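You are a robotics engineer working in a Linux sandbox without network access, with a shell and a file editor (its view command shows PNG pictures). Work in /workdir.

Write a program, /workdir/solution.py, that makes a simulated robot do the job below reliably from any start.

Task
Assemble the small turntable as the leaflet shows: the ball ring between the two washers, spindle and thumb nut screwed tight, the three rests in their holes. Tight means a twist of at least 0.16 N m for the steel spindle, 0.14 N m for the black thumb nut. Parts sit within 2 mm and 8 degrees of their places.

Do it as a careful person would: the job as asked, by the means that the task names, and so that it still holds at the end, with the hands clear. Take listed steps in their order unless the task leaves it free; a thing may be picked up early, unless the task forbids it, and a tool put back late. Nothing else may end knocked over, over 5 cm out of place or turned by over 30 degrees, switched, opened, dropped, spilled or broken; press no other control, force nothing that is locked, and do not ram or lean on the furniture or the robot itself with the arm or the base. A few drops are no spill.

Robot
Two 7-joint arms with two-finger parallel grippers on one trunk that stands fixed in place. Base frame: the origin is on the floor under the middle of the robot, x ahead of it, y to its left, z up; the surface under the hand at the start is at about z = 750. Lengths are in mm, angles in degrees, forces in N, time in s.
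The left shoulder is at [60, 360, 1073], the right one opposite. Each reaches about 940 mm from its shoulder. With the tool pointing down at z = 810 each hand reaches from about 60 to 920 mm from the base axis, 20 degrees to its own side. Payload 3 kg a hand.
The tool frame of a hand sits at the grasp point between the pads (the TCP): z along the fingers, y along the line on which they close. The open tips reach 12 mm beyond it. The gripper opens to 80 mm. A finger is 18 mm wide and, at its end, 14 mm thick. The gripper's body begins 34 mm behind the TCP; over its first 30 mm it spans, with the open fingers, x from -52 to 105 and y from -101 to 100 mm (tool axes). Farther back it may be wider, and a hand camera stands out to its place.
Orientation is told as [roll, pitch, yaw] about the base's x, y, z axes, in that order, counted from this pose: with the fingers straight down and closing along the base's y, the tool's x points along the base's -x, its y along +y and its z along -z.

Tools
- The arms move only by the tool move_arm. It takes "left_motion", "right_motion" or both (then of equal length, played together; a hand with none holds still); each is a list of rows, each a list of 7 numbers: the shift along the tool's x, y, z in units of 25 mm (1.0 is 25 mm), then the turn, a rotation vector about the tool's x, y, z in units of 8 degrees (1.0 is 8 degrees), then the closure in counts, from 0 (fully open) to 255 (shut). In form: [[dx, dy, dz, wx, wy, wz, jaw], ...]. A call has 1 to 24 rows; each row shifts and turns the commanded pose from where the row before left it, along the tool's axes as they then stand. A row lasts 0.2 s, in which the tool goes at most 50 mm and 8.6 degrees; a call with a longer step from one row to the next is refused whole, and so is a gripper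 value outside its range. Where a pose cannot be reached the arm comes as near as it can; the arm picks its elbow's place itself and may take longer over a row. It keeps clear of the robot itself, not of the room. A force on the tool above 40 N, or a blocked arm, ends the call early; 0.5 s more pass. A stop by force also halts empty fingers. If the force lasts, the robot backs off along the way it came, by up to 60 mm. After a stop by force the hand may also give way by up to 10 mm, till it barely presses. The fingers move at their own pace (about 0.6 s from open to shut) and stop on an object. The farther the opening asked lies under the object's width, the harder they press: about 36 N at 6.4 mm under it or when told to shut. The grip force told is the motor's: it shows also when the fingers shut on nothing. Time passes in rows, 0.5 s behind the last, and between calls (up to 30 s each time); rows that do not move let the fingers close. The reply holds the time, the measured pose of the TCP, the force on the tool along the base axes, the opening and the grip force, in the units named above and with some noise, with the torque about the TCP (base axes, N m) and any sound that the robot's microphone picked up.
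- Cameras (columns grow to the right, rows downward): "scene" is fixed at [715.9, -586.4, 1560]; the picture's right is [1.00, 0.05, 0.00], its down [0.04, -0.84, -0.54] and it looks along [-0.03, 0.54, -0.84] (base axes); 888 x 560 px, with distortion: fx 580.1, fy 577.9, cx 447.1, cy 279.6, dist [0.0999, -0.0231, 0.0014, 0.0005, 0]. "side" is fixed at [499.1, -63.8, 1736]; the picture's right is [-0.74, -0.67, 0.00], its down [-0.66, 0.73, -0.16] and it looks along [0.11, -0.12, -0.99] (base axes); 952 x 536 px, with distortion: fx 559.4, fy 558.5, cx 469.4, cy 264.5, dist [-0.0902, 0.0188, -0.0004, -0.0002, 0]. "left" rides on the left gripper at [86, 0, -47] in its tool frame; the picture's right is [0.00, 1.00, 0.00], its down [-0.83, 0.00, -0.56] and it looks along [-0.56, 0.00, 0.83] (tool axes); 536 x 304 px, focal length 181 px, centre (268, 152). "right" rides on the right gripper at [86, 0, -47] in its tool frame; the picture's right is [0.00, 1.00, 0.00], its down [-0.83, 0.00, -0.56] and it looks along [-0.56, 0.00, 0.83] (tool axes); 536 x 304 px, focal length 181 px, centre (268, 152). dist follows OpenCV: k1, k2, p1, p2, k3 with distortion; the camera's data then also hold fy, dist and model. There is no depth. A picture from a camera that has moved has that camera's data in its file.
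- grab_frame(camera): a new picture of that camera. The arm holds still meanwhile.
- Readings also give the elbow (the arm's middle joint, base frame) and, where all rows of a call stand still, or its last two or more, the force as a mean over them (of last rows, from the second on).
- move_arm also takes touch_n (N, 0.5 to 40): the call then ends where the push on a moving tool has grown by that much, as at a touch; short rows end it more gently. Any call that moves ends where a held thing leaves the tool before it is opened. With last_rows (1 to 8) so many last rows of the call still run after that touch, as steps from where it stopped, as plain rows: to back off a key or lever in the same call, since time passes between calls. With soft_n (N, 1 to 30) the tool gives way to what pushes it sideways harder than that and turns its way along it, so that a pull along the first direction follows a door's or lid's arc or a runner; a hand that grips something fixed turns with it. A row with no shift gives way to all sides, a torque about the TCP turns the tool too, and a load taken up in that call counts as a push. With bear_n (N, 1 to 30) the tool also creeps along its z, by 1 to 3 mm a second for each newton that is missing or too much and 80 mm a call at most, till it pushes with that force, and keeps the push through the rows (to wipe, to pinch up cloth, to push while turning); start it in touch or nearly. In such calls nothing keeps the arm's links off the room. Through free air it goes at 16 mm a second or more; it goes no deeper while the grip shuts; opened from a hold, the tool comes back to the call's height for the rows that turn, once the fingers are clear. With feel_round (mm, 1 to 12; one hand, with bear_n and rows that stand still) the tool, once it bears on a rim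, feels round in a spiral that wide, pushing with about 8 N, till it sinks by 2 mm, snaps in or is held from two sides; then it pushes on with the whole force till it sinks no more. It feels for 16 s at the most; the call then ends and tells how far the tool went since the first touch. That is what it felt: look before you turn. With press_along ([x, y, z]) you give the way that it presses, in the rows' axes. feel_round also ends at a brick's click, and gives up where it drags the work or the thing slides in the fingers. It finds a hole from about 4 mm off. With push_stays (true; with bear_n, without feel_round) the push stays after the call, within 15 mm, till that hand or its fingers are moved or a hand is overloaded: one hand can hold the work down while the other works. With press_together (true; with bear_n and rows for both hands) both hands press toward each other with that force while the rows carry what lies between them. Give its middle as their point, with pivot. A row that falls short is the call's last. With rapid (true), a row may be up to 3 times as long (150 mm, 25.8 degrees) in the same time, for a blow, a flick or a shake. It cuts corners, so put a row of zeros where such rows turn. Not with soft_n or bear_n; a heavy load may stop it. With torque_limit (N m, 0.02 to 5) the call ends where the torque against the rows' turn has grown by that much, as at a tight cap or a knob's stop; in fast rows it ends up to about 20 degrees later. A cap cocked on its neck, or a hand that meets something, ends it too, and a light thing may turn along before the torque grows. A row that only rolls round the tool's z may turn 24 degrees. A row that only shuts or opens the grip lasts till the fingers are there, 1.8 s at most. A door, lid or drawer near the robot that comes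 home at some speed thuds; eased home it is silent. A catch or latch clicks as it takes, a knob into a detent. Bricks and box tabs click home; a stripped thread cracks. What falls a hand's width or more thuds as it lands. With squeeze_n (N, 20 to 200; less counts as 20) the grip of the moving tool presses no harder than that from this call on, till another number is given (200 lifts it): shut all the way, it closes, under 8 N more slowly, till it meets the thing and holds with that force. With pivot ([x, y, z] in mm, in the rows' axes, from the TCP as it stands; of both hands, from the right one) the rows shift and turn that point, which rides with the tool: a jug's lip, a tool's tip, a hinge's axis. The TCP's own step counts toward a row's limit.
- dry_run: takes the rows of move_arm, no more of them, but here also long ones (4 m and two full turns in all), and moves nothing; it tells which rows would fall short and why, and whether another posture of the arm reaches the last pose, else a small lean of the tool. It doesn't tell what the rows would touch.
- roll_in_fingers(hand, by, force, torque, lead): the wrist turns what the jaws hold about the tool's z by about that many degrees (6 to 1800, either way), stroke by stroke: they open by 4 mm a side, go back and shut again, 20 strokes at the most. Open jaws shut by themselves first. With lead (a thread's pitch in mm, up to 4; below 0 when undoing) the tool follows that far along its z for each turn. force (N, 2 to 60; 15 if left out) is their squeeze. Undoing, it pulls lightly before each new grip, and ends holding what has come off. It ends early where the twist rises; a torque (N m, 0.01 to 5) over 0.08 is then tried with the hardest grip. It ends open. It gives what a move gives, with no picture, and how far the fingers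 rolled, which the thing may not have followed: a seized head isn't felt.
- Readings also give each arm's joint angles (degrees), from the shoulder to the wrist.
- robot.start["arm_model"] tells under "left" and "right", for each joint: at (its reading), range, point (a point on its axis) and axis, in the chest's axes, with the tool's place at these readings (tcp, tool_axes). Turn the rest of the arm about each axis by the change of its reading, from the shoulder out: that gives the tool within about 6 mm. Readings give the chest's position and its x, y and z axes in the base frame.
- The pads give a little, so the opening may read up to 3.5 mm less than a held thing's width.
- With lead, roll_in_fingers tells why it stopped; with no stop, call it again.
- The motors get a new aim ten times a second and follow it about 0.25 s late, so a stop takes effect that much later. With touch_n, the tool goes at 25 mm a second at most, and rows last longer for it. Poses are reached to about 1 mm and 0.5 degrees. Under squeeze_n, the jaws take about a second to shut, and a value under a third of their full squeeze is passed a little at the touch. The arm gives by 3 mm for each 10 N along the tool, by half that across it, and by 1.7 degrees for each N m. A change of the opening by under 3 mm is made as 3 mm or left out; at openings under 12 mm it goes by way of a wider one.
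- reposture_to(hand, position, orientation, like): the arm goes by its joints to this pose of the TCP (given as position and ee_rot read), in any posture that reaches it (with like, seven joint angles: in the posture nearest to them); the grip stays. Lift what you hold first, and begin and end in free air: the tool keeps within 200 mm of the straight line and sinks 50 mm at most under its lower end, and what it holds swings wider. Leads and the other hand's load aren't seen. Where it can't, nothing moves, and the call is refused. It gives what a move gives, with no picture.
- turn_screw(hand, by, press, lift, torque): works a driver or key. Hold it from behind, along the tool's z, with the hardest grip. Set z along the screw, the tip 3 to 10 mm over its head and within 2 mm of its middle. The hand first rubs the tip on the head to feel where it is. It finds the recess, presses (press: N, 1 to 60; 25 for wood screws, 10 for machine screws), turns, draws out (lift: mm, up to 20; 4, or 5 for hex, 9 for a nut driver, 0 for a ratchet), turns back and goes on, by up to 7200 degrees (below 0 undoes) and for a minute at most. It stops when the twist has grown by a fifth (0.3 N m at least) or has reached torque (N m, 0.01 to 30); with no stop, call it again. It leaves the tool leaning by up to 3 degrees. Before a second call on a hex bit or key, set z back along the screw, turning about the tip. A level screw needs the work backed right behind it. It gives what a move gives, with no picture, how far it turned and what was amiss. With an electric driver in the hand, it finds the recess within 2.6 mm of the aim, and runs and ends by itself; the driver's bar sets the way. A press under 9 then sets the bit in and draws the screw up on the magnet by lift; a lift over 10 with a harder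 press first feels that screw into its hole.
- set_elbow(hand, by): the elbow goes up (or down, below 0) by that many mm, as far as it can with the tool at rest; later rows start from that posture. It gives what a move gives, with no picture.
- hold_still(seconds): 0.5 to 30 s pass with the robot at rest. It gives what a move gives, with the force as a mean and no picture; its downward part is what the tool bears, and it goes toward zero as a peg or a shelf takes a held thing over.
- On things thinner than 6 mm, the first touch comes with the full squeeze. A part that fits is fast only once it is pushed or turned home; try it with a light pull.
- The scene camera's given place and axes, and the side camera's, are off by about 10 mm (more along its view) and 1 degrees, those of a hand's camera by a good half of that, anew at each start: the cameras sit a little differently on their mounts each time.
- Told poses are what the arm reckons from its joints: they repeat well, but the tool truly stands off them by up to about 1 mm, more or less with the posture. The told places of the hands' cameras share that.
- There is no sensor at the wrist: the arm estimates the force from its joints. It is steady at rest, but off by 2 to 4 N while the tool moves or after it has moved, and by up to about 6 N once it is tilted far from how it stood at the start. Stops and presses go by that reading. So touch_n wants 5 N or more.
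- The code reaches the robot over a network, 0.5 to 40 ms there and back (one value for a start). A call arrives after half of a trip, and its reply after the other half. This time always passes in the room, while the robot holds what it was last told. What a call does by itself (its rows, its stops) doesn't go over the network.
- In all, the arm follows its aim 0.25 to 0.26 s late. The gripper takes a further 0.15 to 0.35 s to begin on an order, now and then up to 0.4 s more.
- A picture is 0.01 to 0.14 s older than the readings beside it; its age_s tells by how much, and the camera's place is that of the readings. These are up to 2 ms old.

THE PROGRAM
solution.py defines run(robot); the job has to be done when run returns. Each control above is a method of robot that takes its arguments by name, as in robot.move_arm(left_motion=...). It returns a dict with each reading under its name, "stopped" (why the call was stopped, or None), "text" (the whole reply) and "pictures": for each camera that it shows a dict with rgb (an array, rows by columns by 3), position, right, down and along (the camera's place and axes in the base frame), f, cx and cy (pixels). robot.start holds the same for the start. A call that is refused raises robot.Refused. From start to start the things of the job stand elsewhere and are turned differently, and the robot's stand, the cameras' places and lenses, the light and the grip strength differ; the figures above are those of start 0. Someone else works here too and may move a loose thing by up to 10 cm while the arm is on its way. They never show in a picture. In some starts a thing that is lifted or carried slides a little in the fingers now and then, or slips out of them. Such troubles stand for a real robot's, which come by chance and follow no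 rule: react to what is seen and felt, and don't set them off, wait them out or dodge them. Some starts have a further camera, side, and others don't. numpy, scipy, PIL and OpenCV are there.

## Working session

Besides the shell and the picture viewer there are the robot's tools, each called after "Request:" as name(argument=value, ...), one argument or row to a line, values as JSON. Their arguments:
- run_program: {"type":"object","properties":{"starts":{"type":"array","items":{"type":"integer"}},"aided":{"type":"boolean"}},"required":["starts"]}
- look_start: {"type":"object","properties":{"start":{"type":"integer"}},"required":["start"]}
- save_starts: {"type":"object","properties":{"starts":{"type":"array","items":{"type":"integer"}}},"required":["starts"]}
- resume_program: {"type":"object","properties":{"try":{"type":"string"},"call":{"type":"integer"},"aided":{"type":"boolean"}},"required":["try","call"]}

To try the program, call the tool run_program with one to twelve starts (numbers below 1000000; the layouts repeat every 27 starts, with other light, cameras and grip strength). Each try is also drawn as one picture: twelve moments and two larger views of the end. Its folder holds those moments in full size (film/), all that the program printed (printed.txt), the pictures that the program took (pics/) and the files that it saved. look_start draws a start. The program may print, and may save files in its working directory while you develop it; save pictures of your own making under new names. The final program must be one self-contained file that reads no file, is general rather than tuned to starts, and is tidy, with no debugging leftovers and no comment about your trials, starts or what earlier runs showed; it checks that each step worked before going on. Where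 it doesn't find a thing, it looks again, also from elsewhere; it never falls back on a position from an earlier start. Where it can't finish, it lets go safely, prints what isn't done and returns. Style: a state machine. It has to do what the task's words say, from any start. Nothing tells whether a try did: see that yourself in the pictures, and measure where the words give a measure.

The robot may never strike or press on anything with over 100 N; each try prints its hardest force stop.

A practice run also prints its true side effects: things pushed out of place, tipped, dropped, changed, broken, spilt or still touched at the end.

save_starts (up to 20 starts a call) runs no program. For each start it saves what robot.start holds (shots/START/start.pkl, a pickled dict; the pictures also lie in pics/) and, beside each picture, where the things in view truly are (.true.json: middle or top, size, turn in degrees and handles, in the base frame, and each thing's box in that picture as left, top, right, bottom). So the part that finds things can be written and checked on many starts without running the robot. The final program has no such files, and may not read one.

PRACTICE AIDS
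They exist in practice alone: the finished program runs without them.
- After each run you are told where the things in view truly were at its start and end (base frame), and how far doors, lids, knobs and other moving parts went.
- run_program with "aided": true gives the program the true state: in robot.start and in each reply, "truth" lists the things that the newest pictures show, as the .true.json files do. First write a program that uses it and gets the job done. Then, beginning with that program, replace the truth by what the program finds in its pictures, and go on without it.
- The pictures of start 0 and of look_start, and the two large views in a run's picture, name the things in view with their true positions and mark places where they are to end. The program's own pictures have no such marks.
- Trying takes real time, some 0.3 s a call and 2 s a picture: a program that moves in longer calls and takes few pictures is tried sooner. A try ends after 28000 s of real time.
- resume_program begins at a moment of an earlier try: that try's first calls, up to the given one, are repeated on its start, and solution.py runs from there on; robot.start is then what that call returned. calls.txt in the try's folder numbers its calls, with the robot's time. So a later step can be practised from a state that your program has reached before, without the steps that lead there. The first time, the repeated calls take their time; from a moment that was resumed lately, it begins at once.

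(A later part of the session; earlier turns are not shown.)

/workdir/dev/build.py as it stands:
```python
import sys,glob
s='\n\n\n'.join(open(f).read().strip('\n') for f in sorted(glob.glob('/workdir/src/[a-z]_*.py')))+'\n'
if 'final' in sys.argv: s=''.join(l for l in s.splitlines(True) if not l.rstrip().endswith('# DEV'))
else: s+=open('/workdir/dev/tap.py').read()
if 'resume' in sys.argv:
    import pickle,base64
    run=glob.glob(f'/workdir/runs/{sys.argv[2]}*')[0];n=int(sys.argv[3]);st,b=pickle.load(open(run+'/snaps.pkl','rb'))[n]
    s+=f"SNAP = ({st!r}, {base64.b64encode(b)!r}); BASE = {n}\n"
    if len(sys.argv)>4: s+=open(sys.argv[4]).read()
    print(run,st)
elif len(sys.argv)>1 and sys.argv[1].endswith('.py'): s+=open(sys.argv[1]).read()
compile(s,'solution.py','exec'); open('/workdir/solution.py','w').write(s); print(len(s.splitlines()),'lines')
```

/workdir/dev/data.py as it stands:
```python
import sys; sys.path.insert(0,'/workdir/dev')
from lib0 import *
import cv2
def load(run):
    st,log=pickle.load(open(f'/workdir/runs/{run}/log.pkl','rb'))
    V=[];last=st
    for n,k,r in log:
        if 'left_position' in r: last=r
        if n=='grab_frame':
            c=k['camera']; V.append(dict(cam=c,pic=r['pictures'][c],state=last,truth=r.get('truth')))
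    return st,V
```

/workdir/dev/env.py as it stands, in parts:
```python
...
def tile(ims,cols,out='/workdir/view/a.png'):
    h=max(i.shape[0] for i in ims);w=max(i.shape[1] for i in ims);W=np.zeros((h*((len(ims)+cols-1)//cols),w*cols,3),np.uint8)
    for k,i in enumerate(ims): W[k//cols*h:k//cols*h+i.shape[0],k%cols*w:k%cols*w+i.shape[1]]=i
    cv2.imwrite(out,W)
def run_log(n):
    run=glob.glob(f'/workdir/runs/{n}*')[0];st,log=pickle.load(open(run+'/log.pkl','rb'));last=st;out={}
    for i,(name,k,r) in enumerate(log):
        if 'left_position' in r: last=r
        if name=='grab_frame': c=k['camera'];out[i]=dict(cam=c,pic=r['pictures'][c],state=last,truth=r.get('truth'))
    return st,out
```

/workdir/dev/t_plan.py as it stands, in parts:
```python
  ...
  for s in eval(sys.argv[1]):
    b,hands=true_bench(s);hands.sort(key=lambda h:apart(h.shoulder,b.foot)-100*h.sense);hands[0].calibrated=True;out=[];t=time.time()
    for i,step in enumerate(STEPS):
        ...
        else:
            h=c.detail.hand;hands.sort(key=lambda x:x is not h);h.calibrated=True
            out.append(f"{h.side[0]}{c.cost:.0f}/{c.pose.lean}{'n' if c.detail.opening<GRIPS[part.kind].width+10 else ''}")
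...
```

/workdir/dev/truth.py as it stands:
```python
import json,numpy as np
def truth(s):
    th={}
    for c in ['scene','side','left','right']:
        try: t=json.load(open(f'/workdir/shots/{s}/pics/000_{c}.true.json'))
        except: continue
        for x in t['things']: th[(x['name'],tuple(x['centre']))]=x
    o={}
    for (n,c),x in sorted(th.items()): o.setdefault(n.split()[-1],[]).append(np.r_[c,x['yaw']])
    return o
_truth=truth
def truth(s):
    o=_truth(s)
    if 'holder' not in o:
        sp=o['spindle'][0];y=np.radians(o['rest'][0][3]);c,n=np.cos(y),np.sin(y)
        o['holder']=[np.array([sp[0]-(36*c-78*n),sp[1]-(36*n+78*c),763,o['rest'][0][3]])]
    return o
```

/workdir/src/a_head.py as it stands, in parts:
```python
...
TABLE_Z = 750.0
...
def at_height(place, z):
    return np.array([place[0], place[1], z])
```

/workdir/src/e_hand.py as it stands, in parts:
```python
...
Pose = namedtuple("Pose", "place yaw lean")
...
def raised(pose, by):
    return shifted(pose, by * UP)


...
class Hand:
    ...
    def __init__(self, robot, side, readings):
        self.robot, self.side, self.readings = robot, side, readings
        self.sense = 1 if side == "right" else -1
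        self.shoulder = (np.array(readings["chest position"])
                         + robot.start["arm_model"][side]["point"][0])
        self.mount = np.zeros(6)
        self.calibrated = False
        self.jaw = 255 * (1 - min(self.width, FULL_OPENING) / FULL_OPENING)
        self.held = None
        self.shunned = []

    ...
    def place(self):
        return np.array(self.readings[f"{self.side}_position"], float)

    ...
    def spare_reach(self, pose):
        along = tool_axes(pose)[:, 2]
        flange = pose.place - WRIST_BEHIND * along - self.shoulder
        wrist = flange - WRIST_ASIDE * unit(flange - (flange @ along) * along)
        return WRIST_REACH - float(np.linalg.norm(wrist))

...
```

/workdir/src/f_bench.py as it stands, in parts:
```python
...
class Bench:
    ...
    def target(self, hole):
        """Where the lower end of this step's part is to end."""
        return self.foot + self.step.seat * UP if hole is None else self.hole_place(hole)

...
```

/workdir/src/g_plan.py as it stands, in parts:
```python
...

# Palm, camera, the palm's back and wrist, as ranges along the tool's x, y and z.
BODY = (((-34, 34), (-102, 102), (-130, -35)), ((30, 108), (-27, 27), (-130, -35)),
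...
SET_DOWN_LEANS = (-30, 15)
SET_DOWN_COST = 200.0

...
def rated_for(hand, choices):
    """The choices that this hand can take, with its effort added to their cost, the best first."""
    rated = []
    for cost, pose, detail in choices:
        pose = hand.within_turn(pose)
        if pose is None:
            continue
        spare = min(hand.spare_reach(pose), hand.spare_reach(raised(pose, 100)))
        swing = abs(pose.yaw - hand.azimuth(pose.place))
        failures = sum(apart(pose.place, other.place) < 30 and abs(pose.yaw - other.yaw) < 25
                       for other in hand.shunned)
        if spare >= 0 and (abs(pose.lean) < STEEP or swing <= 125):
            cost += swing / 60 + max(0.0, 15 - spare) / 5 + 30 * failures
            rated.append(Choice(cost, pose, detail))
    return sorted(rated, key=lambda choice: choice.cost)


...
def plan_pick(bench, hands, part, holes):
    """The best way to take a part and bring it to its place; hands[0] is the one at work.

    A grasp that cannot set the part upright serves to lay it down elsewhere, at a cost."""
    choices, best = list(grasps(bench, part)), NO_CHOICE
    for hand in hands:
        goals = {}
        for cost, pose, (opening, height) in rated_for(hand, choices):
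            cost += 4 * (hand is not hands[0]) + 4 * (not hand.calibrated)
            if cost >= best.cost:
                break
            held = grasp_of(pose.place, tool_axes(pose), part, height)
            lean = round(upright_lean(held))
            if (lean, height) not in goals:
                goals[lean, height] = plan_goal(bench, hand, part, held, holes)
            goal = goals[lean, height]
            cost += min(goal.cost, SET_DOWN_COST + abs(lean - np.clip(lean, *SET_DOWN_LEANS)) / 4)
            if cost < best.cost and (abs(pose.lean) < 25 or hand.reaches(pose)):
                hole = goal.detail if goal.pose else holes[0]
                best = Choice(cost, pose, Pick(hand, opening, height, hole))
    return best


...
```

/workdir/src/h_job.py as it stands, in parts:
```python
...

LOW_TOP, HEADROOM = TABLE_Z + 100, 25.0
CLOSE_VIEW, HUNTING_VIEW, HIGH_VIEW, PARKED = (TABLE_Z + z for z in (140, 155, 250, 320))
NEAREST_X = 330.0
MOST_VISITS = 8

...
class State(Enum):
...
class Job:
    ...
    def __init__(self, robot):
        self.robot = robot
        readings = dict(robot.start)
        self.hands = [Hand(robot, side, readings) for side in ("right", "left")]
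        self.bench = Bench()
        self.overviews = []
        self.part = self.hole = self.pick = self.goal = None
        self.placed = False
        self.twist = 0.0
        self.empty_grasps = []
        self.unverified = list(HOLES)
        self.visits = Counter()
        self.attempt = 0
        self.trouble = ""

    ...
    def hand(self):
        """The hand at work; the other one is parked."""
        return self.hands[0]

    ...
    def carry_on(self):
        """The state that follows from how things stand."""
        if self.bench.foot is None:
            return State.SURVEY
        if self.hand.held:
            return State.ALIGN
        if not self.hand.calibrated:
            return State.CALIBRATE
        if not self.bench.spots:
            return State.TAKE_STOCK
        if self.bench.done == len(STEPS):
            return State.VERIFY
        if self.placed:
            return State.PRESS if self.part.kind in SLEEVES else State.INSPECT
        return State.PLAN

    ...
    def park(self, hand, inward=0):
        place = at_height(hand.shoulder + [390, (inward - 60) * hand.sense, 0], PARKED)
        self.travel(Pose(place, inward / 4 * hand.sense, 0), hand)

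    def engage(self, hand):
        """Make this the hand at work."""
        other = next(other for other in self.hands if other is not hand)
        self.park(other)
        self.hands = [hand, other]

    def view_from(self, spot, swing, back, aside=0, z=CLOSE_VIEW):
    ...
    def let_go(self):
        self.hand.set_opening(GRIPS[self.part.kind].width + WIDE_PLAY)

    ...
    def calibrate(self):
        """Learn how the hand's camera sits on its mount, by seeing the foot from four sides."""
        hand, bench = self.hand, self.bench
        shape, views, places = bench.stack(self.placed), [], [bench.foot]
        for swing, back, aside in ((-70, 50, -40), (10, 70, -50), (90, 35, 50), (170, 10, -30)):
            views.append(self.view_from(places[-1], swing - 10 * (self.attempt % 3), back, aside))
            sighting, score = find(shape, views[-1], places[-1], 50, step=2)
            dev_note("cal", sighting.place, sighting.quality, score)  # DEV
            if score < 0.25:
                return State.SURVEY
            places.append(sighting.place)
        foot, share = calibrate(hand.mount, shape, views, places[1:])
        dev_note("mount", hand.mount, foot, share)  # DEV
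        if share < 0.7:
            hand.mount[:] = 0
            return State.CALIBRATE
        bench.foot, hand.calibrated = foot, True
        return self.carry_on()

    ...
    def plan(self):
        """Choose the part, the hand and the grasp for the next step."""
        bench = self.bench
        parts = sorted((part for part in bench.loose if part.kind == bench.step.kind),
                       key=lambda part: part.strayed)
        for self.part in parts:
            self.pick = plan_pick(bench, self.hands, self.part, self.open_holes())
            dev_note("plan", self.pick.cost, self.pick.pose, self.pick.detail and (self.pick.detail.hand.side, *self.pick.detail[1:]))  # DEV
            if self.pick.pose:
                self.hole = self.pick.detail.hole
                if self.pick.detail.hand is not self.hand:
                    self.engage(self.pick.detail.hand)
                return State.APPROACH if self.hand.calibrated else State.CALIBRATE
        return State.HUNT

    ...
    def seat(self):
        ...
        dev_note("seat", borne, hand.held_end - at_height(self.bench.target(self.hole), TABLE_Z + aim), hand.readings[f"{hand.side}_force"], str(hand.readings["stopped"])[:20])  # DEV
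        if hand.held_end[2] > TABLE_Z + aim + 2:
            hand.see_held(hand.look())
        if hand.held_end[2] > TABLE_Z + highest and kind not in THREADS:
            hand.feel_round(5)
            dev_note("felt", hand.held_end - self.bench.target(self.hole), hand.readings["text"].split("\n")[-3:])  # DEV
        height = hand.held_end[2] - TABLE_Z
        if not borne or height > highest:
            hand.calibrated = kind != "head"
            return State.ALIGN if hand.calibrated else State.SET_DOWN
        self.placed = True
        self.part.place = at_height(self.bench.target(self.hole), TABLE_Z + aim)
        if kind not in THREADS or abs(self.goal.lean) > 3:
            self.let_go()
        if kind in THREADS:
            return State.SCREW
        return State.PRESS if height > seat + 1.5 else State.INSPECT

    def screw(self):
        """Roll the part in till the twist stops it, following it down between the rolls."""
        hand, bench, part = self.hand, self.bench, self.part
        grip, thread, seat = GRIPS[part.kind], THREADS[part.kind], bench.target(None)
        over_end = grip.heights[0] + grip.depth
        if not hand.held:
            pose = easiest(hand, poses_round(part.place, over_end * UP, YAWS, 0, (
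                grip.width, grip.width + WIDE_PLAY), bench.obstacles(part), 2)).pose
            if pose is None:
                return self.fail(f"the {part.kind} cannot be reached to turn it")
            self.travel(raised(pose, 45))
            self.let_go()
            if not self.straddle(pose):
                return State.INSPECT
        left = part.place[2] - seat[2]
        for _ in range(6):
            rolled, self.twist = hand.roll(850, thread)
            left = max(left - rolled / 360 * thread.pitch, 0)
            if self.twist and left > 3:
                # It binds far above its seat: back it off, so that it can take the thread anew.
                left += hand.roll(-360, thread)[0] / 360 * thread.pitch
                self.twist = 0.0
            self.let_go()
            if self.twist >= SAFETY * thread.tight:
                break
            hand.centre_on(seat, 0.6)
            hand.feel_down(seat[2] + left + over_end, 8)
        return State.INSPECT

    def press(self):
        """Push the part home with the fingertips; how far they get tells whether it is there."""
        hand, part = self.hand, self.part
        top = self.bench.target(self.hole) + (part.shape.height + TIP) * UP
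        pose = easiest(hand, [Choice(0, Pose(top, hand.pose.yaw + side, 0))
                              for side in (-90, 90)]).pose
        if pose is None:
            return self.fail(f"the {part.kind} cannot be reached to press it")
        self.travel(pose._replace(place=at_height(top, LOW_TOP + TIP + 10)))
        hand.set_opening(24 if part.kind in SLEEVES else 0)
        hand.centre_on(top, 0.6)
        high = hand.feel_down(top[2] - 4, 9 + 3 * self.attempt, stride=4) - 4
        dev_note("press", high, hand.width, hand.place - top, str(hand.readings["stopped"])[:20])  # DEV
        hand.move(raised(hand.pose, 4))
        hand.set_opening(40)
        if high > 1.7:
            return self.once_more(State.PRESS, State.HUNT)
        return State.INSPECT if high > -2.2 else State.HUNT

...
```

```bash
cd /workdir && cut -c1-200 runs/028_start2/notes.txt | grep -v "^    \(stock\|cal\|hole \)" | awk 'NR<40 || /rest/ || p; /6 rest PLAN/{p=1}' | head -170
```

```text
#0 t0 0 spindle SURVEY 
    survey ((2.76 [639. 141. 750.]) (2.76 [624. 138. 750.]))
#1 t4 0 spindle CALIBRATE 
    mount [ 2.89  2.42  2.    0.07  0.37 -0.29] [629.41 142.11 750.  ] 0.94
#9 t18 0 spindle TAKE_STOCK 
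    leaflet (0.80 ([883.87 206.28 750.  ] -38.28))
#14 t30 0 spindle PLAN foot[629, 142, 767]t0 spindle[835, 22, 791]t0
    dry ([629.41 142.11 825.  ] -45.00 -30.00) every row is in reach
    dry ([835.86  21.56 798.  ] 195.00 -30) every row is in reach
    dry ([629.41 142.11 831.  ] 45.00 30.00) every row is in reach
    dry ([629.41 142.11 825.  ] -15.00 30.00) every row is in reach
    dry ([629.41 142.11 825.  ] -15.00 -30.00) every row is in reach
    plan 39.94 ([835.86  21.56 798.  ] -30.00 22) (left 36.00 41 None)
#20 t48 0 spindle CALIBRATE 
    mount [-3.24  0.45 -2.88 -0.46 -0.11  0.11] [629.12 141.93 750.  ] 0.95
#28 t62 0 spindle PLAN foot[629, 142, 767]t0 spindle[835, 22, 791]t0
    dry ([629.12 141.93 825.  ] -15.00 30.00) every row is in reach
    dry ([629.12 141.93 825.  ] -15.00 -30.00) every row is in reach
    plan 31.94 ([835.86  21.56 798.  ] -30.00 22) (left 36.00 41 None)
#30 t62 0 spindle APPROACH 
    part [-1.1  1.1  0. ] 0.84 0.87
#35 t74 0 spindle GRASP foot[629, 142, 767]t0 spindle[835, 22, 791]t0
    grasp [-0.06 -0.36  0.2 ] 19.40 21.50
#40 t81 0 spindle ALIGN 
    goal 7.27 ([629.24 141.9  825.2 ] -15.00 22.10) None
    held [-0.    0.    0.51] swing 0 0.56 (0.74 0.51 0.60 0.38 0.45 0.31 0.41 0.30 0.35)
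    stack [-0.41  0.1  -0.  ] 0.95 0.78
#44 t87 0 spindle SEAT foot[629, 142, 767]t0 spindle[630, 141, 854]t0
    entry [0.17 0.   3.1 ]
    seat True [-0.1   0.32 -0.3 ] (0.30 -1.40 -1.80) stopped in row 4 (le
#52 t98 0 spindle SCREW 
    roll [628.4 141.7 821.2] -145.20 850.00 None
    roll [628.6 142.1 818.5] -95.60 850.00 None
    roll [628.8 141.4 816.2] -54.60 370.00 the twist at the wrist rose to the torque asked for
#66 t255 0 spindle INSPECT foot[629, 142, 767]t0 spindle[629, 142, 809]t0
    stack [-0.1  -0.18  0.  ] 0.98 0.68
    inspect [-0.16  0.06  0.39] 0.39 0.93
#69 t259 1 washer PLAN foot[629, 142, 767]t0 washer[715, -89, 776]t0 washer[738, -25, 776]t0
    dry ([626.67 142.37 811.46] -15.00 30.00) every row is in reach
#273 t660 6 rest PLAN foot[629, 142, 767]t0 rest[811, -41, 777]t0 rest[795, -85, 777]t0 rest[779, -128, 777]t0
    dry ([671.89 117.38 838.  ] -15.00 -30.00) every row is in reach
    dry ([671.89 117.38 844.  ] -180.00 30.00) every row is in reach
    plan 42.11 ([812.17 -42.31 787.  ] -30.00 22) (left 32.00 25 0)
#275 t660 6 rest APPROACH 
    part [-0.99  1.22  0.  ] 1.00 0.99
#279 t668 6 rest GRASP foot[629, 142, 767]t0 rest[811, -41, 777]t0 rest[795, -85, 777]t0 rest[779, -128, 777]t0
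    grasp [0.02 0.49 0.6 ] 15.10 21.70
#283 t674 6 rest ALIGN 
    goal 8.14 ([671.66 117.38 840.6 ] 0.00 22.00) 0
#284 t675 6 rest RECOVER 
    DROPPED [811.4 -40.6 855.3] stopped in row 3 (left hand): the held thing left the tool; the commanded pose is now the measured one
#285 t676 6 rest HUNT 
    hunt (([808.07 -37.45 773.87] 90.00 0.83) ([771.61 -16.79 773.92] 90.00 0.58) ([ 807.21 -102.68  742.04] 38.24 0.26) ([ 785.69 -121.48  788.4 ] 90.00 0.25) ([771.83 -26.97 775.45] 90.00 0.22))
    truth rest[791, -28, 774]t90 rest[795, -85, 777]t0 rest[779, -128, 777]t0
    found [790.67 -27.58 773.87] [-0.87  0.49  0.  ]
#292 t688 6 rest PLAN foot[629, 142, 767]t0 rest[791, -28, 774]t90 rest[795, -85, 777]t0 rest[779, -128, 777]t0
    dry ([671.89 117.38 839.  ] -15.00 -30.00) every row is in reach
    dry ([796.13 -85.5  786.  ] -210.00 -30) every row is in reach
    dry ([671.89 117.38 844.  ] -180.00 30.00) every row is in reach
    dry ([796.13 -85.5  791.  ] -30.00 30) every row is in reach
    plan 31.83 ([796.13 -85.5  782.  ] 30.00 0) (right 32.00 25 0)
#298 t705 6 rest APPROACH 
    part [-0.74  1.05  0.  ] 0.98 0.98
#302 t711 6 rest GRASP foot[629, 142, 767]t0 rest[791, -28, 774]t90 rest[795, -85, 777]t0 rest[779, -128, 777]t0
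    grasp [-0.09 -0.05  0.7 ] 15.50 21.50
#308 t719 6 rest ALIGN 
    goal 11.52 ([671.78 117.38 835.7 ] 0.00 -0.20) 0
    held [ 0.    0.   -0.38] swing 0 0.66 (0.86 0.64 0.51 0.45 0.38 0.48 0.37 0.57 0.33)
    stack [ 0.22 -0.21 -0.  ] 0.96 0.95
    holes 0 2.89 0.54
#312 t726 6 rest SEAT foot[629, 142, 767]t0 rest[791, -28, 774]t90 rest[671, 117, 874]t0 rest[779, -128, 777]t0
    entry [ 0.12 -0.01  2.4 ]
    seat True [ 0.76  0.68 -0.4 ] (-1.50 -2.40 5.10) None
#318 t735 6 rest INSPECT foot[629, 142, 767]t0 rest[791, -28, 774]t90 rest[672, 117, 830]t0 rest[779, -128, 777]t0
    stack [ 0.11 -0.49 -0.  ] 0.92 0.87
    holes 0 2.96 0.49
    inspect [-0.1  -0.    0.36] 0.34 1.00
#321 t739 7 rest PLAN foot[629, 142, 767]t0 rest[791, -28, 774]t90 rest[672, 117, 830]t0 rest[779, -128, 777]t0
    plan 31.34 ([ 779.95 -128.65  782.  ] 15.00 0) (right 32.00 25 2)
#321 t739 7 rest APPROACH 
    part [-0.83  0.84  0.  ] 1.00 0.98
#325 t745 7 rest GRASP foot[629, 142, 767]t0 rest[791, -28, 774]t90 rest[672, 117, 830]t0 rest[779, -128, 777]t0
    grasp [-0.13 -0.09  0.6 ] 15.10 21.30
#330 t752 7 rest ALIGN 
    goal 17.51 ([585.49 116.35 835.6 ] 45.00 -0.20) 2
    held [0.   0.   0.22] swing 0 0.53 (0.75 0.56 0.49 0.44 0.39 0.48 0.33 0.53 0.31)
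    stack [-0.08 -0.32 -0.  ] 1.00 0.80
    holes 0 1.60 0.66
#334 t759 7 rest SEAT foot[629, 142, 767]t0 rest[791, -28, 774]t90 rest[672, 117, 830]t0 rest[586, 117, 874]t0
    entry [-0.   -0.23  3.3 ]
    seat True [ 0.65  0.36 -1.2 ] (-0.70 -2.90 4.00) None
#338 t766 7 rest INSPECT foot[629, 142, 767]t0 rest[791, -28, 774]t90 rest[672, 117, 830]t0 rest[586, 116, 830]t0
    stack [ 0.38  0.23 -0.  ] 0.88 0.78
    holes 0 2.16 0.66
    inspect [-0.04 -0.07  0.26] 0.29 1.00
#341 t769 8 rest PLAN foot[629, 142, 767]t0 rest[791, -28, 774]t90 rest[672, 117, 830]t0 rest[586, 116, 830]t0
    dry ([622.19 194.98 841.  ] 150.00 -68.00) right hand would fall short: row 5, 6, 7, 8, 9, 10, 11 (row 5: the arm is stretched; short by 6.0 mm and 6.0 degrees; another posture of the arm reach
    dry ([621.32 195.48 835.  ] 150.00 -60.00) right hand would fall short: row 6, 7, 8, 9, 10 (row 6: the arm is stretched; short by 9.0 mm and 10.0 degrees; another posture of the arm reaches the
    dry ([621.32 195.48 841.  ] 150.00 -60.00) right hand would fall short: row 6, 7, 8, 9, 10, 11, 12 (row 6: the arm is stretched; short by 9.0 mm and 10.0 degrees; another posture of the arm rea
    dry ([630.06 198.24 835.  ] 75.00 -75.00) every row is in reach
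    dry ([630.06 198.24 835.  ] 75.00 -68.00) every row is in reach
    dry ([630.06 198.24 841.  ] 75.00 -75.00) every row is in reach
    dry ([630.06 198.24 841.  ] 75.00 -68.00) every row is in reach
    dry ([630.32 199.21 835.  ] 75.00 -60.00) every row is in reach
    dry ([630.32 199.21 841.  ] 75.00 -60.00) every row is in reach
    plan 74.78 ([781.11 -22.15 780.87] -29.56 22) (left 32.00 31 1)
#351 t778 8 rest APPROACH 
    stray 0.87
#355 t784 8 rest GRASP foot[629, 142, 767]t0 rest[791, -28, 774]t90 rest[672, 117, 830]t0 rest[586, 116, 830]t0
    grasp [ 0.19  0.25 -0.07] 15.10 20.80
#359 t790 8 rest ALIGN 
    dry ([630.04 198.18 840.95] 75.00 -67.90) every row is in reach
    goal 31.61 ([630.04 198.18 840.95] 75.00 -67.90) 1
    held [-3.83  0.    1.  ] swing 0 0.65 (0.87 0.70 0.70 0.55 0.83 0.46 0.75 0.41 0.64)
    stack [-0.03  0.39 -0.  ] 0.92 0.84
    holes 0 1.60 0.56
    dry ([630.73 202.28 839.96] 75.00 -67.90) every row is in reach
#366 t800 8 rest SEAT foot[629, 142, 767]t0 rest[645, 255, 874]t0 rest[672, 117, 830]t0 rest[586, 116, 830]t0
    entry [-0.13 -0.08  3.14]
    seat True [ 0.35 -0.2  -0.22] (0.30 0.20 13.80) None
#375 t814 8 rest INSPECT foot[629, 142, 767]t0 rest[628, 192, 830]t0 rest[672, 117, 830]t0 rest[585, 116, 830]t0
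    stack [-0.3   0.21 -0.  ] 0.90 0.86
    holes 0 2.21 0.63
    inspect [-0.13  0.06  0.12] 0.53 0.96
#379 t822 9 - VERIFY 
#379 t822 8 rest INSPECT foot[629, 142, 767]t0 rest[628, 192, 830]t0 rest[672, 117, 830]t0 rest[585, 116, 830]t0
    stack [ 0.01 -0.09 -0.  ] 0.88 0.85
    holes 0 2.23 0.55
    inspect [-0.06 -0.03  0.31] 0.48 0.98
#381 t823 9 - VERIFY 
#381 t823 8 rest INSPECT foot[629, 142, 767]t0 rest[628, 192, 830]t0 rest[672, 117, 830]t0 rest[585, 116, 830]t0
    stack [-0.09  0.09 -0.  ] 0.92 0.89
    holes 0 2.21 0.58
    inspect [0.02 0.17 0.19] 0.40 1.00
#383 t825 9 - VERIFY 
#383 t825 8 rest INSPECT foot[629, 142, 767]t0 rest[628, 192, 830]t0 rest[672, 117, 830]t0 rest[585, 116, 830]t0
    stack [ 0.37 -0.55 -0.  ] 0.87 0.85
    holes 0 2.78 0.18
    inspect [-0.04  0.04  0.43] 0.55 1.00
#385 t827 9 - VERIFY 
#385 t827 9 - FINISH 
```

```bash
cd /workdir && cut -c1-200 runs/028_start19/notes.txt | tail -32; head -24 runs/028_start17/notes.txt | cut -c1-200; grep MOVED runs/028*/notes.txt
```

```text
    plan 22.98 ([462.79 164.35 773.  ] 60.00 0) (right 58.00 17 None)
#178 t398 4 head APPROACH 
    part [ 2.27 -1.87  0.  ] 0.94 0.74
#182 t404 4 head GRASP foot[688, 119, 767]t0 head[465, 163, 761]t0
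    grasp [-0.46  0.02 -0.  ] 41.60 32.40
#189 t414 4 head ALIGN 
    goal 10.17 ([687.82 118.49 833.  ] 45.00 -0.20) None
    held [-0.   -0.    0.37] swing 0 0.34 (0.47 0.16 0.19 0.16 0.15 0.12 0.11 0.07 0.03)
#193 t420 4 head SEAT foot[688, 119, 767]t0 head[689, 120, 881]t0
    entry [-0.12  0.21  3.7 ]
    seat True [ 0.16 -0.16 -0.1 ] (-1.40 -0.90 4.50) None
#199 t432 4 head INSPECT foot[688, 119, 767]t0 head[688, 119, 821]t0
    stack [ 0.55 -0.8  -0.  ] 0.94 0.64
    holes 340 3.00 0.56
    hole 0 [-0.06 -0.18 -0.  ] 1.00
    hole 1 [-0.42 -0.09 -0.  ] 0.83
    hole 2 [-0.26 -0.11 -0.  ] 1.00
#202 t434 5 nut PLAN foot[688, 119, 767]t0 nut[648, -10, 755]t0
    plan 28.15 ([645.54 -10.59 763.93] 75.00 8) (right 44.00 7 None)
#202 t434 5 nut APPROACH 
    part [ 2.04 -0.94 -0.  ] 0.99 0.97
#206 t442 5 nut GRASP foot[688, 119, 767]t0 nut[648, -10, 755]t0
    grasp [ 0.12 -0.27 -0.53] 27.00 32.40
#212 t451 5 nut ALIGN 
    goal 8.30 ([687.67 116.99 855.7 ] 45.00 8.10) None
    held [-0.   -0.    0.12] swing 0 0.57 (1.17 0.83 0.84 0.68 0.70 0.70 0.56 0.63 0.47)
    stack [-0.39  0.06 -0.  ] 0.93 0.70
#215 t455 5 nut SEAT foot[688, 119, 767]t0 nut[689, 118, 882]t0
    entry [-0.18  0.05  3.1 ]
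    seat True [-0.68  0.85 -0.01] (0.30 1.40 1.20) stopped in row 3 (ri
#220 t461 5 nut SCREW 
#220 t461 5 nut GIVE_UP foot[688, 119, 767]t0 nut[688, 119, 848]t0
#0 t0 0 spindle SURVEY 
    survey ((1.29 [411.  69. 750.]) (1.29 [408.  69. 750.]))
#1 t4 0 spindle CALIBRATE 
    cal [388.01  77.08 750.  ] 0.41 0.54
    cal [395.44  68.93 750.  ] 0.33 0.50
    cal [402.36  67.9  750.  ] 0.41 0.54
    cal [403.4   82.49 750.  ] 0.40 0.53
    mount [-3.52 -0.01 -4.76  0.16 -0.22 -0.02] [396.65  76.67 750.  ] 0.99
#9 t19 0 spindle TAKE_STOCK 
    leaflet (0.66 ([768.92 148.07 750.  ] -49.06))
    stock spindle [ 3.08 -0.88 -0.  ] 0.94 0.79
    stock ring [3.92 3.52 0.  ] 0.52 0.32
    stock washer [0.73 2.84 0.  ] 0.91 0.64
    stock washer [-1.66  4.39  0.  ] 1.00 0.75
    stock rest [ 0.52  0.33 -0.  ] 1.00 0.86
    stock rest [-1.27  0.75 -0.  ] 0.94 0.86
    stock rest [-3.15  1.98 -0.  ] 0.94 0.86
    stock head ((5.59 [534.65 190.67 750.  ]) (5.59 [534.65 190.67 750.  ]))
    stock nut ((5.11 [ 540.65 -112.33  750.  ]) (5.11 [ 543.65 -112.33  750.  ]))
#14 t31 0 spindle PLAN foot[397, 76, 767]t0 spindle[859, -49, 791]t0
    dry ([396.65  76.67 825.  ] 45.00 -30.00) every row is in reach
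    dry ([860.22 -48.06 798.  ] 180.00 -30) every row is in reach
    dry ([396.65  76.67 831.  ] 45.00 30.00) every row is in reach
    plan 40.44 ([860.22 -48.06 798.  ] 180.00 -30) (right 36.00 41 None)
```

```bash
cd /workdir && cat dev/calls.py; python - <<'EOF'
import pickle,glob
st,log=pickle.load(open('/workdir/runs/028_start2/log.pkl','rb'))
for i,(n,k,r) in enumerate(log):
    s=r.get('stopped')
    if s and 'touch' not in s and 'twist' not in s: print(i,n,{a:b for a,b in k.items() if 'motion' not in a},s[:250], r['left_position'], r['left_force'],r['right_position'],r['right_force'])
EOF
grep -n "roll" runs/028_start19/notes.txt runs/028_start17/notes.txt runs/028_start2/notes.txt | cut -c1-150; grep -h "press\|    seat\|inspect\|held" runs/028*/notes.txt | cut -c1-110 | sort | head -120
```

```text
import sys,pickle,glob,numpy as np
run=glob.glob(f'/workdir/runs/{sys.argv[1]}*')[0];st,log=pickle.load(open(run+'/log.pkl','rb'));h=sys.argv[4] if len(sys.argv)>4 else 'right'
for i in range(int(sys.argv[2]),min(len(log),int(sys.argv[3]))):
    n,k,r=log[i]
    if n=='grab_frame': print(i,n,k,[(t['name'].split()[-1],t['centre'],t['tilt']) for t in r.get('truth',[]) if t['name'].split()[-1] in sys.argv[5:]]);continue
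    m=k.get(h+'_motion');extra=[l for l in r['text'].split('\n') if not l.startswith(('left','right','chest','clock'))]
    print(i,n,(len(m),np.round(np.sum(m,0)[:3]*25,1).tolist(),round(m[0][6])) if m else '',{a:b for a,b in k.items() if 'motion' not in a},r[h+'_position'],r[h+'_ee_rot'],'F',r[h+'_force'],'w',r[h+'_gripper_width'],r[h+'_gripper_force'],' '.join(extra)[:200])
50 move_arm {'touch_n': 7} stopped in row 4 (left hand): the force on the tool changed by as much as was asked; the commanded pose now lies on the row's line, as far along as the tool got [628.8, 142.3, 824.9] [0.3, -1.4, -1.8] [449.9, -419.8, 1070.1] [-1.0, -2.7, -0.6]
109 move_arm {'touch_n': 9} stopped in row 17 (left hand): the force on the tool changed by as much as was asked; the commanded pose now lies on the row's line, as far along as the tool got [628.7, 141.6, 812.4] [-0.8, -1.8, 1.7] [449.9, -419.8, 1070.1] [-1.9, -1.1, -1.1]
154 move_arm {'touch_n': 9} stopped in row 15 (left hand): the force on the tool changed by as much as was asked; the commanded pose now lies on the row's line, as far along as the tool got [628.9, 141.7, 818.5] [-1.9, -1.0, 1.8] [449.9, -419.8, 1070.1] [0.6, 0.4, 0.2]
193 move_arm {'touch_n': 7} stopped in row 8 (right hand): the force on the tool changed by as much as was asked; the commanded pose now lies on the row's line, as far along as the tool got [449.3, 420.7, 1069.2] [-1.2, -3.1, 1.6] [628.8, 142.4, 834.2] [-0.1, -1.0, -2.3]
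252 move_arm {'touch_n': 7} stopped in row 4 (left hand): the force on the tool changed by as much as was asked; the commanded pose now lies on the row's line, as far along as the tool got [626.2, 142.5, 860.6] [-0.8, -2.2, -0.4] [449.6, -420.0, 1070.1] [1.0, -2.6, -1.6]
283 move_arm {} stopped in row 3 (left hand): the held thing left the tool; the commanded pose is now the measured one [811.4, -40.6, 855.3] [1.2, -3.0, 1.7] [449.7, -419.9, 1070.0] [0.0, -2.7, 0.0]
357 move_arm {} stopped in row 1 (left hand): the force on the tool passed its limit at 40 N (the readings are from after the stop); the commanded pose is now the measured one [781.3, -21.9, 780.8] [0.6, -1.9, 0.5] [450.7, -420.0, 1070.8] [0.7, -3.2, -0.8]
runs/028_start19/notes.txt:34:    roll [687.8 121.6 821.2] 79.60 850.00 None
runs/028_start19/notes.txt:35:    roll [688.3 122.2 818.2] -51.09 850.00 None
runs/028_start19/notes.txt:36:    roll [690.3 119.7 817.9] 22.80 461.00 the twist at the wrist rose to the torque asked for
runs/028_start17/notes.txt:39:    roll [396.5  76.4 823. ] -85.10 850.00 None
runs/028_start17/notes.txt:40:    roll [396.1  76.7 818. ] -35.50 850.00 None
runs/028_start17/notes.txt:41:    roll [394.7  77.  818.3] 89.40 414.00 the twist at the wrist rose to the torque asked for
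runs/028_start17/notes.txt:151:    roll [394.9  76.5 853.3] -85.10 850.00 None
runs/028_start17/notes.txt:152:    roll [394.9  76.2 851.6] -36.10 850.00 None
runs/028_start17/notes.txt:153:    roll [394.8  76.3 849.5] 95.00 439.00 the twist at the wrist rose to the torque asked for
runs/028_start2/notes.txt:49:    roll [628.4 141.7 821.2] -145.20 850.00 None
runs/028_start2/notes.txt:50:    roll [628.6 142.1 818.5] -95.60 850.00 None
runs/028_start2/notes.txt:51:    roll [628.8 141.4 816.2] -54.60 370.00 the twist at the wrist rose to the torque asked for
runs/028_start2/notes.txt:192:    roll [628.5 141.6 853. ] -145.30 850.00 None
runs/028_start2/notes.txt:193:    roll [628.6 141.5 850.7] -96.49 850.00 None
runs/028_start2/notes.txt:194:    roll [628.7 141.6 848.9] -140.70 461.00 the twist at the wrist rose to the torque asked for
    DROPPED [811.4 -40.6 855.3] stopped in row 3 (left hand): the held thing left the tool; the commanded pose
    held [ 0.    0.   -0.38] swing 0 0.66 (0.86 0.64 0.51 0.45 0.38 0.48 0.37 0.57 0.33)
    held [ 0.   -0.   -0.26] swing 0 0.67 (0.77 0.62 0.56 0.47 0.39 0.54 0.35 0.58 0.27)
    held [ 0.   -0.   -0.32] swing 0 0.64 (0.72 0.57 0.43 0.37 0.32 0.43 0.31 0.46 0.39)
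    held [ 0.   -0.   -0.33] swing 0 0.57 (0.75 0.58 0.45 0.41 0.35 0.41 0.30 0.48 0.32)
    held [ 0.   -0.   -0.37] swing 0 0.41 (0.51 0.36 0.41 0.27 0.31 0.29 0.37 0.32 0.29)
    held [ 0.   -0.   -0.39] swing 0 0.93 (1.22 0.89 1.06 0.74 0.82 0.60 0.66 0.53 0.56)
    held [ 0.  -0.  -0.3] swing 0 0.56 (0.77 0.60 0.48 0.43 0.35 0.45 0.32 0.51 0.37)
    held [-0.    0.    0.04] swing 0 0.60 (1.14 0.80 0.76 0.69 0.74 0.72 0.75 0.68 0.76)
    held [-0.    0.    0.49] swing 0 0.64 (1.13 0.75 0.71 0.63 0.61 0.55 0.48 0.47 0.53)
    held [-0.    0.    0.51] swing 0 0.56 (0.74 0.51 0.60 0.38 0.45 0.31 0.41 0.30 0.35)
    held [-0.    0.   -4.14] swing 0 0.83 (1.06 0.77 0.81 0.66 0.77 0.64 0.58 0.60 0.69)
    held [-0.    0.   -5.93] swing 0 0.53 (0.60 0.21 0.17 0.14 0.09 0.11 0.12 0.08 0.18)
    held [-0.   -0.    0.12] swing 0 0.57 (1.17 0.83 0.84 0.68 0.70 0.70 0.56 0.63 0.47)
    held [-0.   -0.    0.13] swing 0 0.83 (1.10 0.70 0.73 0.54 0.65 0.50 0.59 0.45 0.63)
    held [-0.   -0.    0.37] swing 0 0.34 (0.47 0.16 0.19 0.16 0.15 0.12 0.11 0.07 0.03)
    held [-0.   -0.    0.41] swing 0 0.46 (0.88 0.58 0.55 0.46 0.49 0.40 0.45 0.33 0.58)
    held [-0.   -0.    0.61] swing 0 0.49 (1.10 0.82 0.82 0.69 0.75 0.66 0.86 0.69 0.90)
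    held [-0.   -0.   -0.07] swing 0 0.68 (0.91 0.64 0.54 0.55 0.49 0.43 0.45 0.42 0.59)
    held [-0.   -0.   -0.13] swing 0 0.78 (1.10 0.80 0.82 0.73 0.81 0.68 0.89 0.64 0.94)
    held [-0.   -0.   -0.28] swing 0 0.66 (0.74 0.61 0.58 0.42 0.39 0.47 0.36 0.55 0.30)
    held [-0.   -0.   -0.33] swing 0 0.44 (0.57 0.25 0.26 0.22 0.21 0.18 0.18 0.09 0.12)
    held [-0.   -0.   -0.74] swing 0 0.60 (0.82 0.40 0.49 0.32 0.35 0.32 0.32 0.31 0.46)
    held [-0.  -0.   0.6] swing 0 0.50 (0.88 0.56 0.60 0.47 0.50 0.40 0.42 0.34 0.60)
    held [-0.  -0.  -0.4] swing 0 0.64 (0.88 0.65 0.54 0.55 0.51 0.47 0.46 0.41 0.58)
    held [-3.83  0.    1.  ] swing 0 0.65 (0.87 0.70 0.70 0.55 0.83 0.46 0.75 0.41 0.64)
    held [0.   0.   0.22] swing 0 0.53 (0.75 0.56 0.49 0.44 0.39 0.48 0.33 0.53 0.31)
    inspect [ 0.03  0.31 -0.37] 0.17 1.00
    inspect [ 0.09 -0.   -1.05] 0.27 1.00
    inspect [ 0.14  0.21 -0.42] 0.09 1.00
    inspect [ 0.26  0.06 -0.39] 0.35 0.98
    inspect [ 0.26  0.26 -0.22] 0.26 1.00
    inspect [ 0.3   0.3  -0.18] 0.32 1.00
    inspect [-0.04  0.04  0.43] 0.55 1.00
    inspect [-0.04 -0.07  0.26] 0.29 1.00
    inspect [-0.06 -0.03  0.31] 0.48 0.98
    inspect [-0.1  -0.    0.36] 0.34 1.00
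    inspect [-0.13  0.06  0.12] 0.53 0.96
    inspect [-0.16  0.06  0.39] 0.39 0.93
    inspect [-0.16  0.2   0.07] 0.89 0.98
    inspect [-0.43 -0.59  1.11] 0.35 0.92
    inspect [-0.52 -0.69  1.07] 0.74 0.89
    inspect [0.02 0.02 0.06] 0.69 0.98
    inspect [0.02 0.17 0.19] 0.40 1.00
    press -0.20 24.00 [-0.13  0.09 -0.2 ] None
    press -0.20 24.40 [ 0.62 -0.06 -0.2 ] None
    press -0.50 24.20 [-0.12 -0.21 -0.5 ] None
    press 0.40 23.80 [ 0.16 -0.31  0.4 ] None
    press 0.40 24.10 [ 0.26 -0.22  0.4 ] stopped in row 17 (l
    press 0.50 23.80 [ 0.39 -0.39  0.5 ] stopped in row 15 (l
    press 0.50 23.80 [0.01 0.64 0.5 ] stopped in row 16 (r
    press 0.50 23.80 [0.39 0.75 0.5 ] stopped in row 14 (r
    press 0.50 23.80 [0.56 0.68 0.5 ] stopped in row 15 (r
    seat 22.00
    seat 26.40
    seat 32.80
    seat 37.00
    seat 5.80
    seat 6.60
    seat 7.20
    seat 8.20
    seat 8.90
    seat True [ 0.15  0.06 -0.13] (-3.20 -0.30 6.70) None
    seat True [ 0.16 -0.16 -0.1 ] (-1.40 -0.90 4.50) None
    seat True [ 0.24  0.61 -0.7 ] (-0.10 -1.10 3.20) stopped in row 9 (ri
    seat True [ 0.33 -0.08  0.  ] (-2.60 -4.20 4.20) None
    seat True [ 0.35 -0.2  -0.22] (0.30 0.20 13.80) None
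    seat True [ 0.65  0.36 -1.2 ] (-0.70 -2.90 4.00) None
    seat True [ 0.76  0.68 -0.4 ] (-1.50 -2.40 5.10) None
    seat True [-0.1   0.32 -0.3 ] (0.30 -1.40 -1.80) stopped in row 4 (le
    seat True [-0.16  0.91 -0.9 ] (-1.70 -2.40 7.80) None
    seat True [-0.3  -0.24 -0.5 ] (0.20 3.00 -3.00) stopped in row 4 (ri
    seat True [-0.36  0.27 -0.4 ] (-0.40 0.60 2.60) stopped in row 9 (ri
    seat True [-0.57 -0.17 -0.34] (-0.80 -2.20 -0.40) stopped in row 4 (le
    seat True [-0.6  -0.28 -0.1 ] (-0.60 -1.30 0.40) stopped in row 3 (ri
    seat True [-0.68  0.85 -0.01] (0.30 1.40 1.20) stopped in row 3 (ri
    seat True [0.2  0.56 0.4 ] (3.70 1.80 -4.30) stopped in row 3 (ri
```

```bash
cd /workdir && python dev/calls.py 028_start2 351 361 left rest | cut -c1-330; python - <<'EOF'
exec(open('/workdir/dev/env.py').read())
st,v=run_log('028_start2')
ims=[cv2.resize(np.asarray(v[k]['pic']['rgb'])[...,::-1],None,fx=2,fy=2) for k in v if 340<k<368]
tile(ims[-2:],1)
EOF
```

```text
351 move_arm (19, [-380.6, -345.0, 259.7], 153) {} [781.9, -21.5, 885.4] [0.1, -21.6, -29.3] F [0.4, -1.4, -1.2] w 32.0 0.2 
352 move_arm (4, [20.5, -1.0, 50.5], 153) {} [781.0, -21.6, 831.4] [-0.2, -22.2, -29.5] F [1.4, -2.1, -0.6] w 32.0 0.0 
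353 move_arm (1, [0.0, 0.0, 0.0], 153) {} [781.0, -21.6, 831.5] [-0.2, -22.2, -29.5] F [1.4, -2.0, -0.5] w 32.0 0.1 
354 grab_frame {'camera': 'left'} [('rest', [791.0, -28.0, 774.0], 90), ('rest', [672.0, 117.0, 830.0], 0), ('rest', [586.0, 116.0, 830.0], 0)]
355 move_arm (3, [9.3, -0.3, 23.9], 153) {} [781.2, -22.2, 806.0] [0.3, -22.1, -29.7] F [1.0, -4.2, 1.1] w 32.0 0.1 
356 move_arm (6, [9.5, -0.1, 23.3], 153) {'touch_n': 8} [781.2, -22.2, 780.9] [0.3, -22.1, -29.7] F [-0.7, -2.0, 1.3] w 32.0 0.0 
357 move_arm (1, [0.0, 0.0, 0.0], 255) {} [781.3, -21.9, 780.8] [0.3, -22.1, -29.7] F [0.6, -1.9, 0.5] w 15.1 20.8 stops so far: 1, the hardest at 40 N stopped in row 1 (left hand): the force on the tool passed its limit at 40 N (the readings are from after the stop); the commanded pose is now the measured one
358 move_arm (6, [-5.6, 0.0, -13.9], 255) {} [780.4, -22.6, 795.6] [-0.3, -22.2, -29.5] F [1.0, -3.1, -0.5] w 14.8 21.3 stops so far: 1, the hardest at 40 NTraceback (most recent call last):
  File "/workdir/dev/calls.py", line 7, in <module>
    print(i,n,(len(m),np.round(np.sum(m,0)[:3]*25,1).tolist(),round(m[0][6])) if m else '',{a:b for a,b in k.items() if 'motion' not in a},r[h+'_position'],r[h+'_ee_rot'],'F',r[h+'_force'],'w',r[h+'_gripper_width'],r[h+'_gripper_force'],' '.join(extra)[:200])
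                                                                                                                                           ~^^^^^^^^^^^^^^^
KeyError: 'left_position'
```

View /workdir/view/a.png

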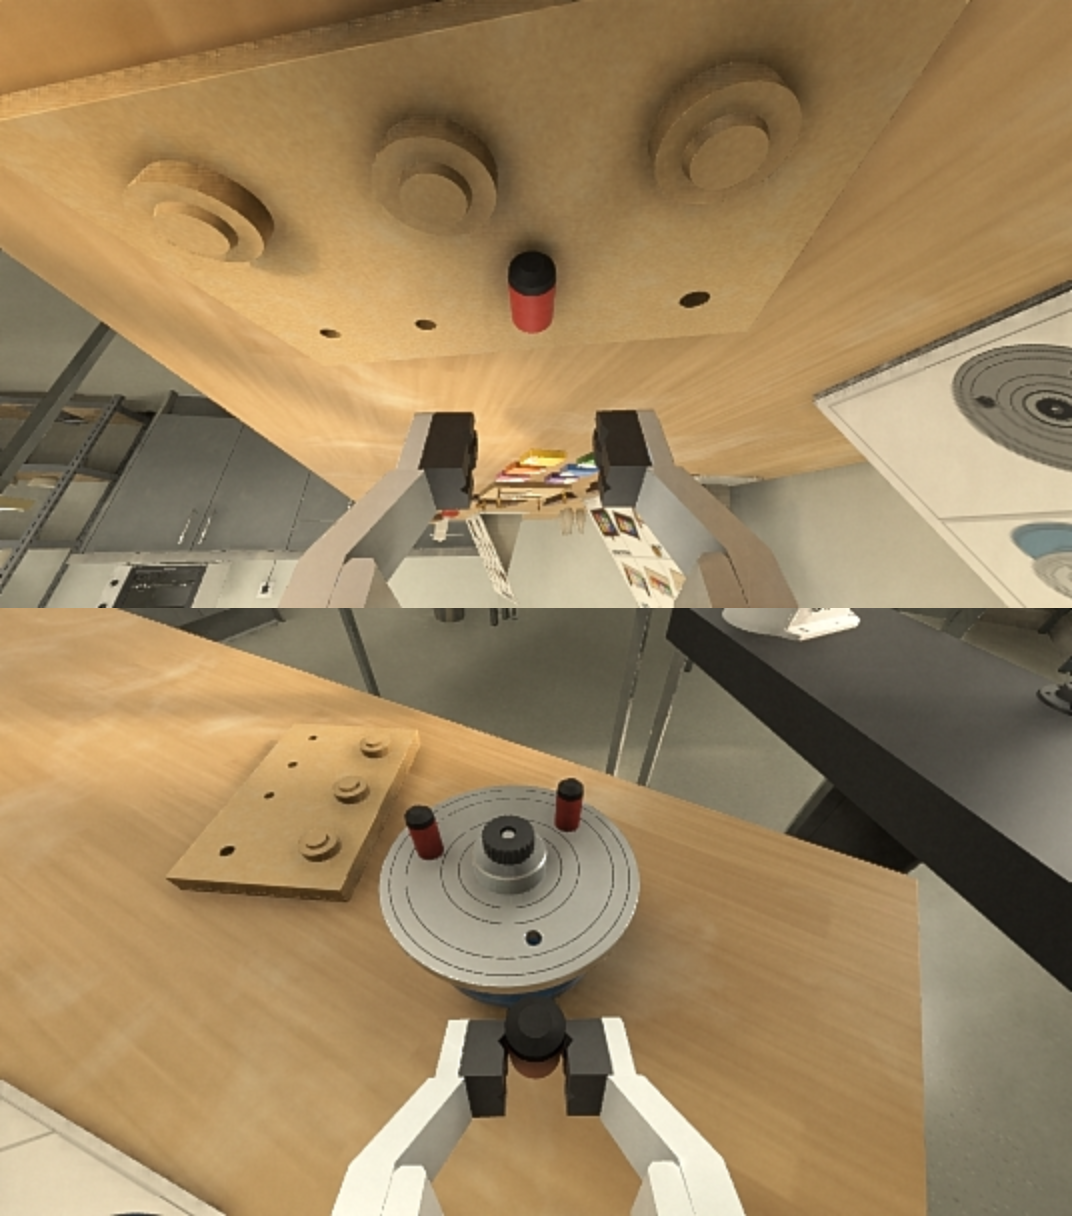

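```bash
cd /workdir && python - <<'EOF'
p='/workdir/src/h_job.py';s=open(p).read()
def rep(a,b,n=1):
    global s
    assert s.count(a)==n,(a,s.count(a)); s=s.replace(a,b)
rep('''        """Make this the hand at work."""
        other = next(other for other in self.hands if other is not hand)
        self.park(other)
        self.hands = [hand, other]
''','''        """Make this the hand at work. Each arm has its own error, so it sights the foot anew."""
        other = next(other for other in self.hands if other is not hand)
        self.park(other)
        self.hands, self.sighted = [hand, other], False

    def hand_over(self, margin):
        """Change hands if this one has too little reach to spare over the target."""
        pose = Pose(at_height(self.bench.target(self.hole), CLOSE_VIEW), 0, 0)
        mine, other = (min(hand.spare_reach(pose), margin) for hand in self.hands)
        if other > mine:
            self.let_go()
            self.engage(self.hands[1])
        return other > mine
''')
rep("        self.placed = False\n        self.twist = 0.0\n","        self.sighted = self.placed = False\n        self.twist = 0.0\n")
rep("        if not self.hand.calibrated:\n","        if not self.sighted:\n")
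rep("        bench.foot, hand.calibrated = foot, True\n","        bench.foot, self.sighted = foot, True\n")
rep("State.APPROACH if self.hand.calibrated else","State.APPROACH if self.sighted else")
rep('''            hand.calibrated = kind != "head"
            return State.ALIGN if hand.calibrated else State.SET_DOWN''','''            self.sighted = kind != "head"
            return State.ALIGN if self.sighted else State.SET_DOWN''')
rep('''        """Roll the part in till the twist stops it, following it down between the rolls."""
''','''        """Roll the part in till the twist stops it, following it down between the rolls."""
        if self.hand_over(margin=15):
            return self.carry_on()
''')
rep('''how far they get tells whether it is there."""
''','''how far they get tells whether it is there."""
        if self.hand_over(margin=5):
            return self.carry_on()
''')
rep("MOST_VISITS = 8","MOST_VISITS = 10")
open(p,'w').write(s)
p='/workdir/src/e_hand.py';s=open(p).read()
rep("        self.calibrated = False\n","")
open(p,'w').write(s)
p='/workdir/src/g_plan.py';s=open(p).read()
rep("            cost += 4 * (hand is not hands[0]) + 4 * (not hand.calibrated)\n","            cost += CHANGE_COST * (hand is not hands[0])\n")
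rep("SET_DOWN_COST = 200.0","CHANGE_COST, SET_DOWN_COST = 10.0, 200.0")
rep("""        spare = min(hand.spare_reach(pose), hand.spare_reach(raised(pose, 100)))
""","""        over = raised(pose, max(CLOSE_VIEW + 25 - pose.place[2], 45))
        spare = min(hand.spare_reach(pose), hand.spare_reach(over))
""")
rep("max(0.0, 15 - spare) / 5","max(0.0, 15 - spare) / 2")
rep("""# Palm, camera,""","""# Heights: the top of the low things on the table, and those of the TCP for looking and parking.
LOW_TOP, CLOSE_VIEW, HUNTING_VIEW, HIGH_VIEW, PARKED = (
    TABLE_Z + z for z in (100, 140, 155, 250, 320))

# Palm, camera,""")
open(p,'w').write(s)
p='/workdir/src/h_job.py';s=open(p).read()
rep("""LOW_TOP, HEADROOM = TABLE_Z + 100, 25.0
CLOSE_VIEW, HUNTING_VIEW, HIGH_VIEW, PARKED = (TABLE_Z + z for z in (140, 155, 250, 320))
""","HEADROOM = 25.0\n")
open(p,'w').write(s)
EOF
sed -i 's/hands\[0\].calibrated=True;//; s/;h.calibrated=True//' dev/t_plan.py; sed -i "s/    if n=='grab_frame'/    if n=='dry_run': continue\n    if n=='grab_frame'/" dev/calls.py; python dev/t_plan.py "[2,8,9,19,22]"; python dev/build.py
```

```text
2 l43/22 l52/0 l47/0 l50/8 l20/0 l37/15 l46/22 r42/0 r31/0 31s
8 r38/22 r52/0 r59/15 r45/0 r23/0 r23/0 r35/8 r31/0 r42/-15 27s
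9 r25/15 r53/0 r54/8 r47/0 r25/0 r25/0 r31/0 r36/8 r44/-15 26s
19 r28/15 r57/8 r54/8 r50/8 r27/8 r28/8 r33/0 r38/8 r47/-15 20s
22 r20/8 r51/0 r49/0 r44/0 r22/0 r23/0 r31/0 r32/0 r42/15 26s
1918 lines
```

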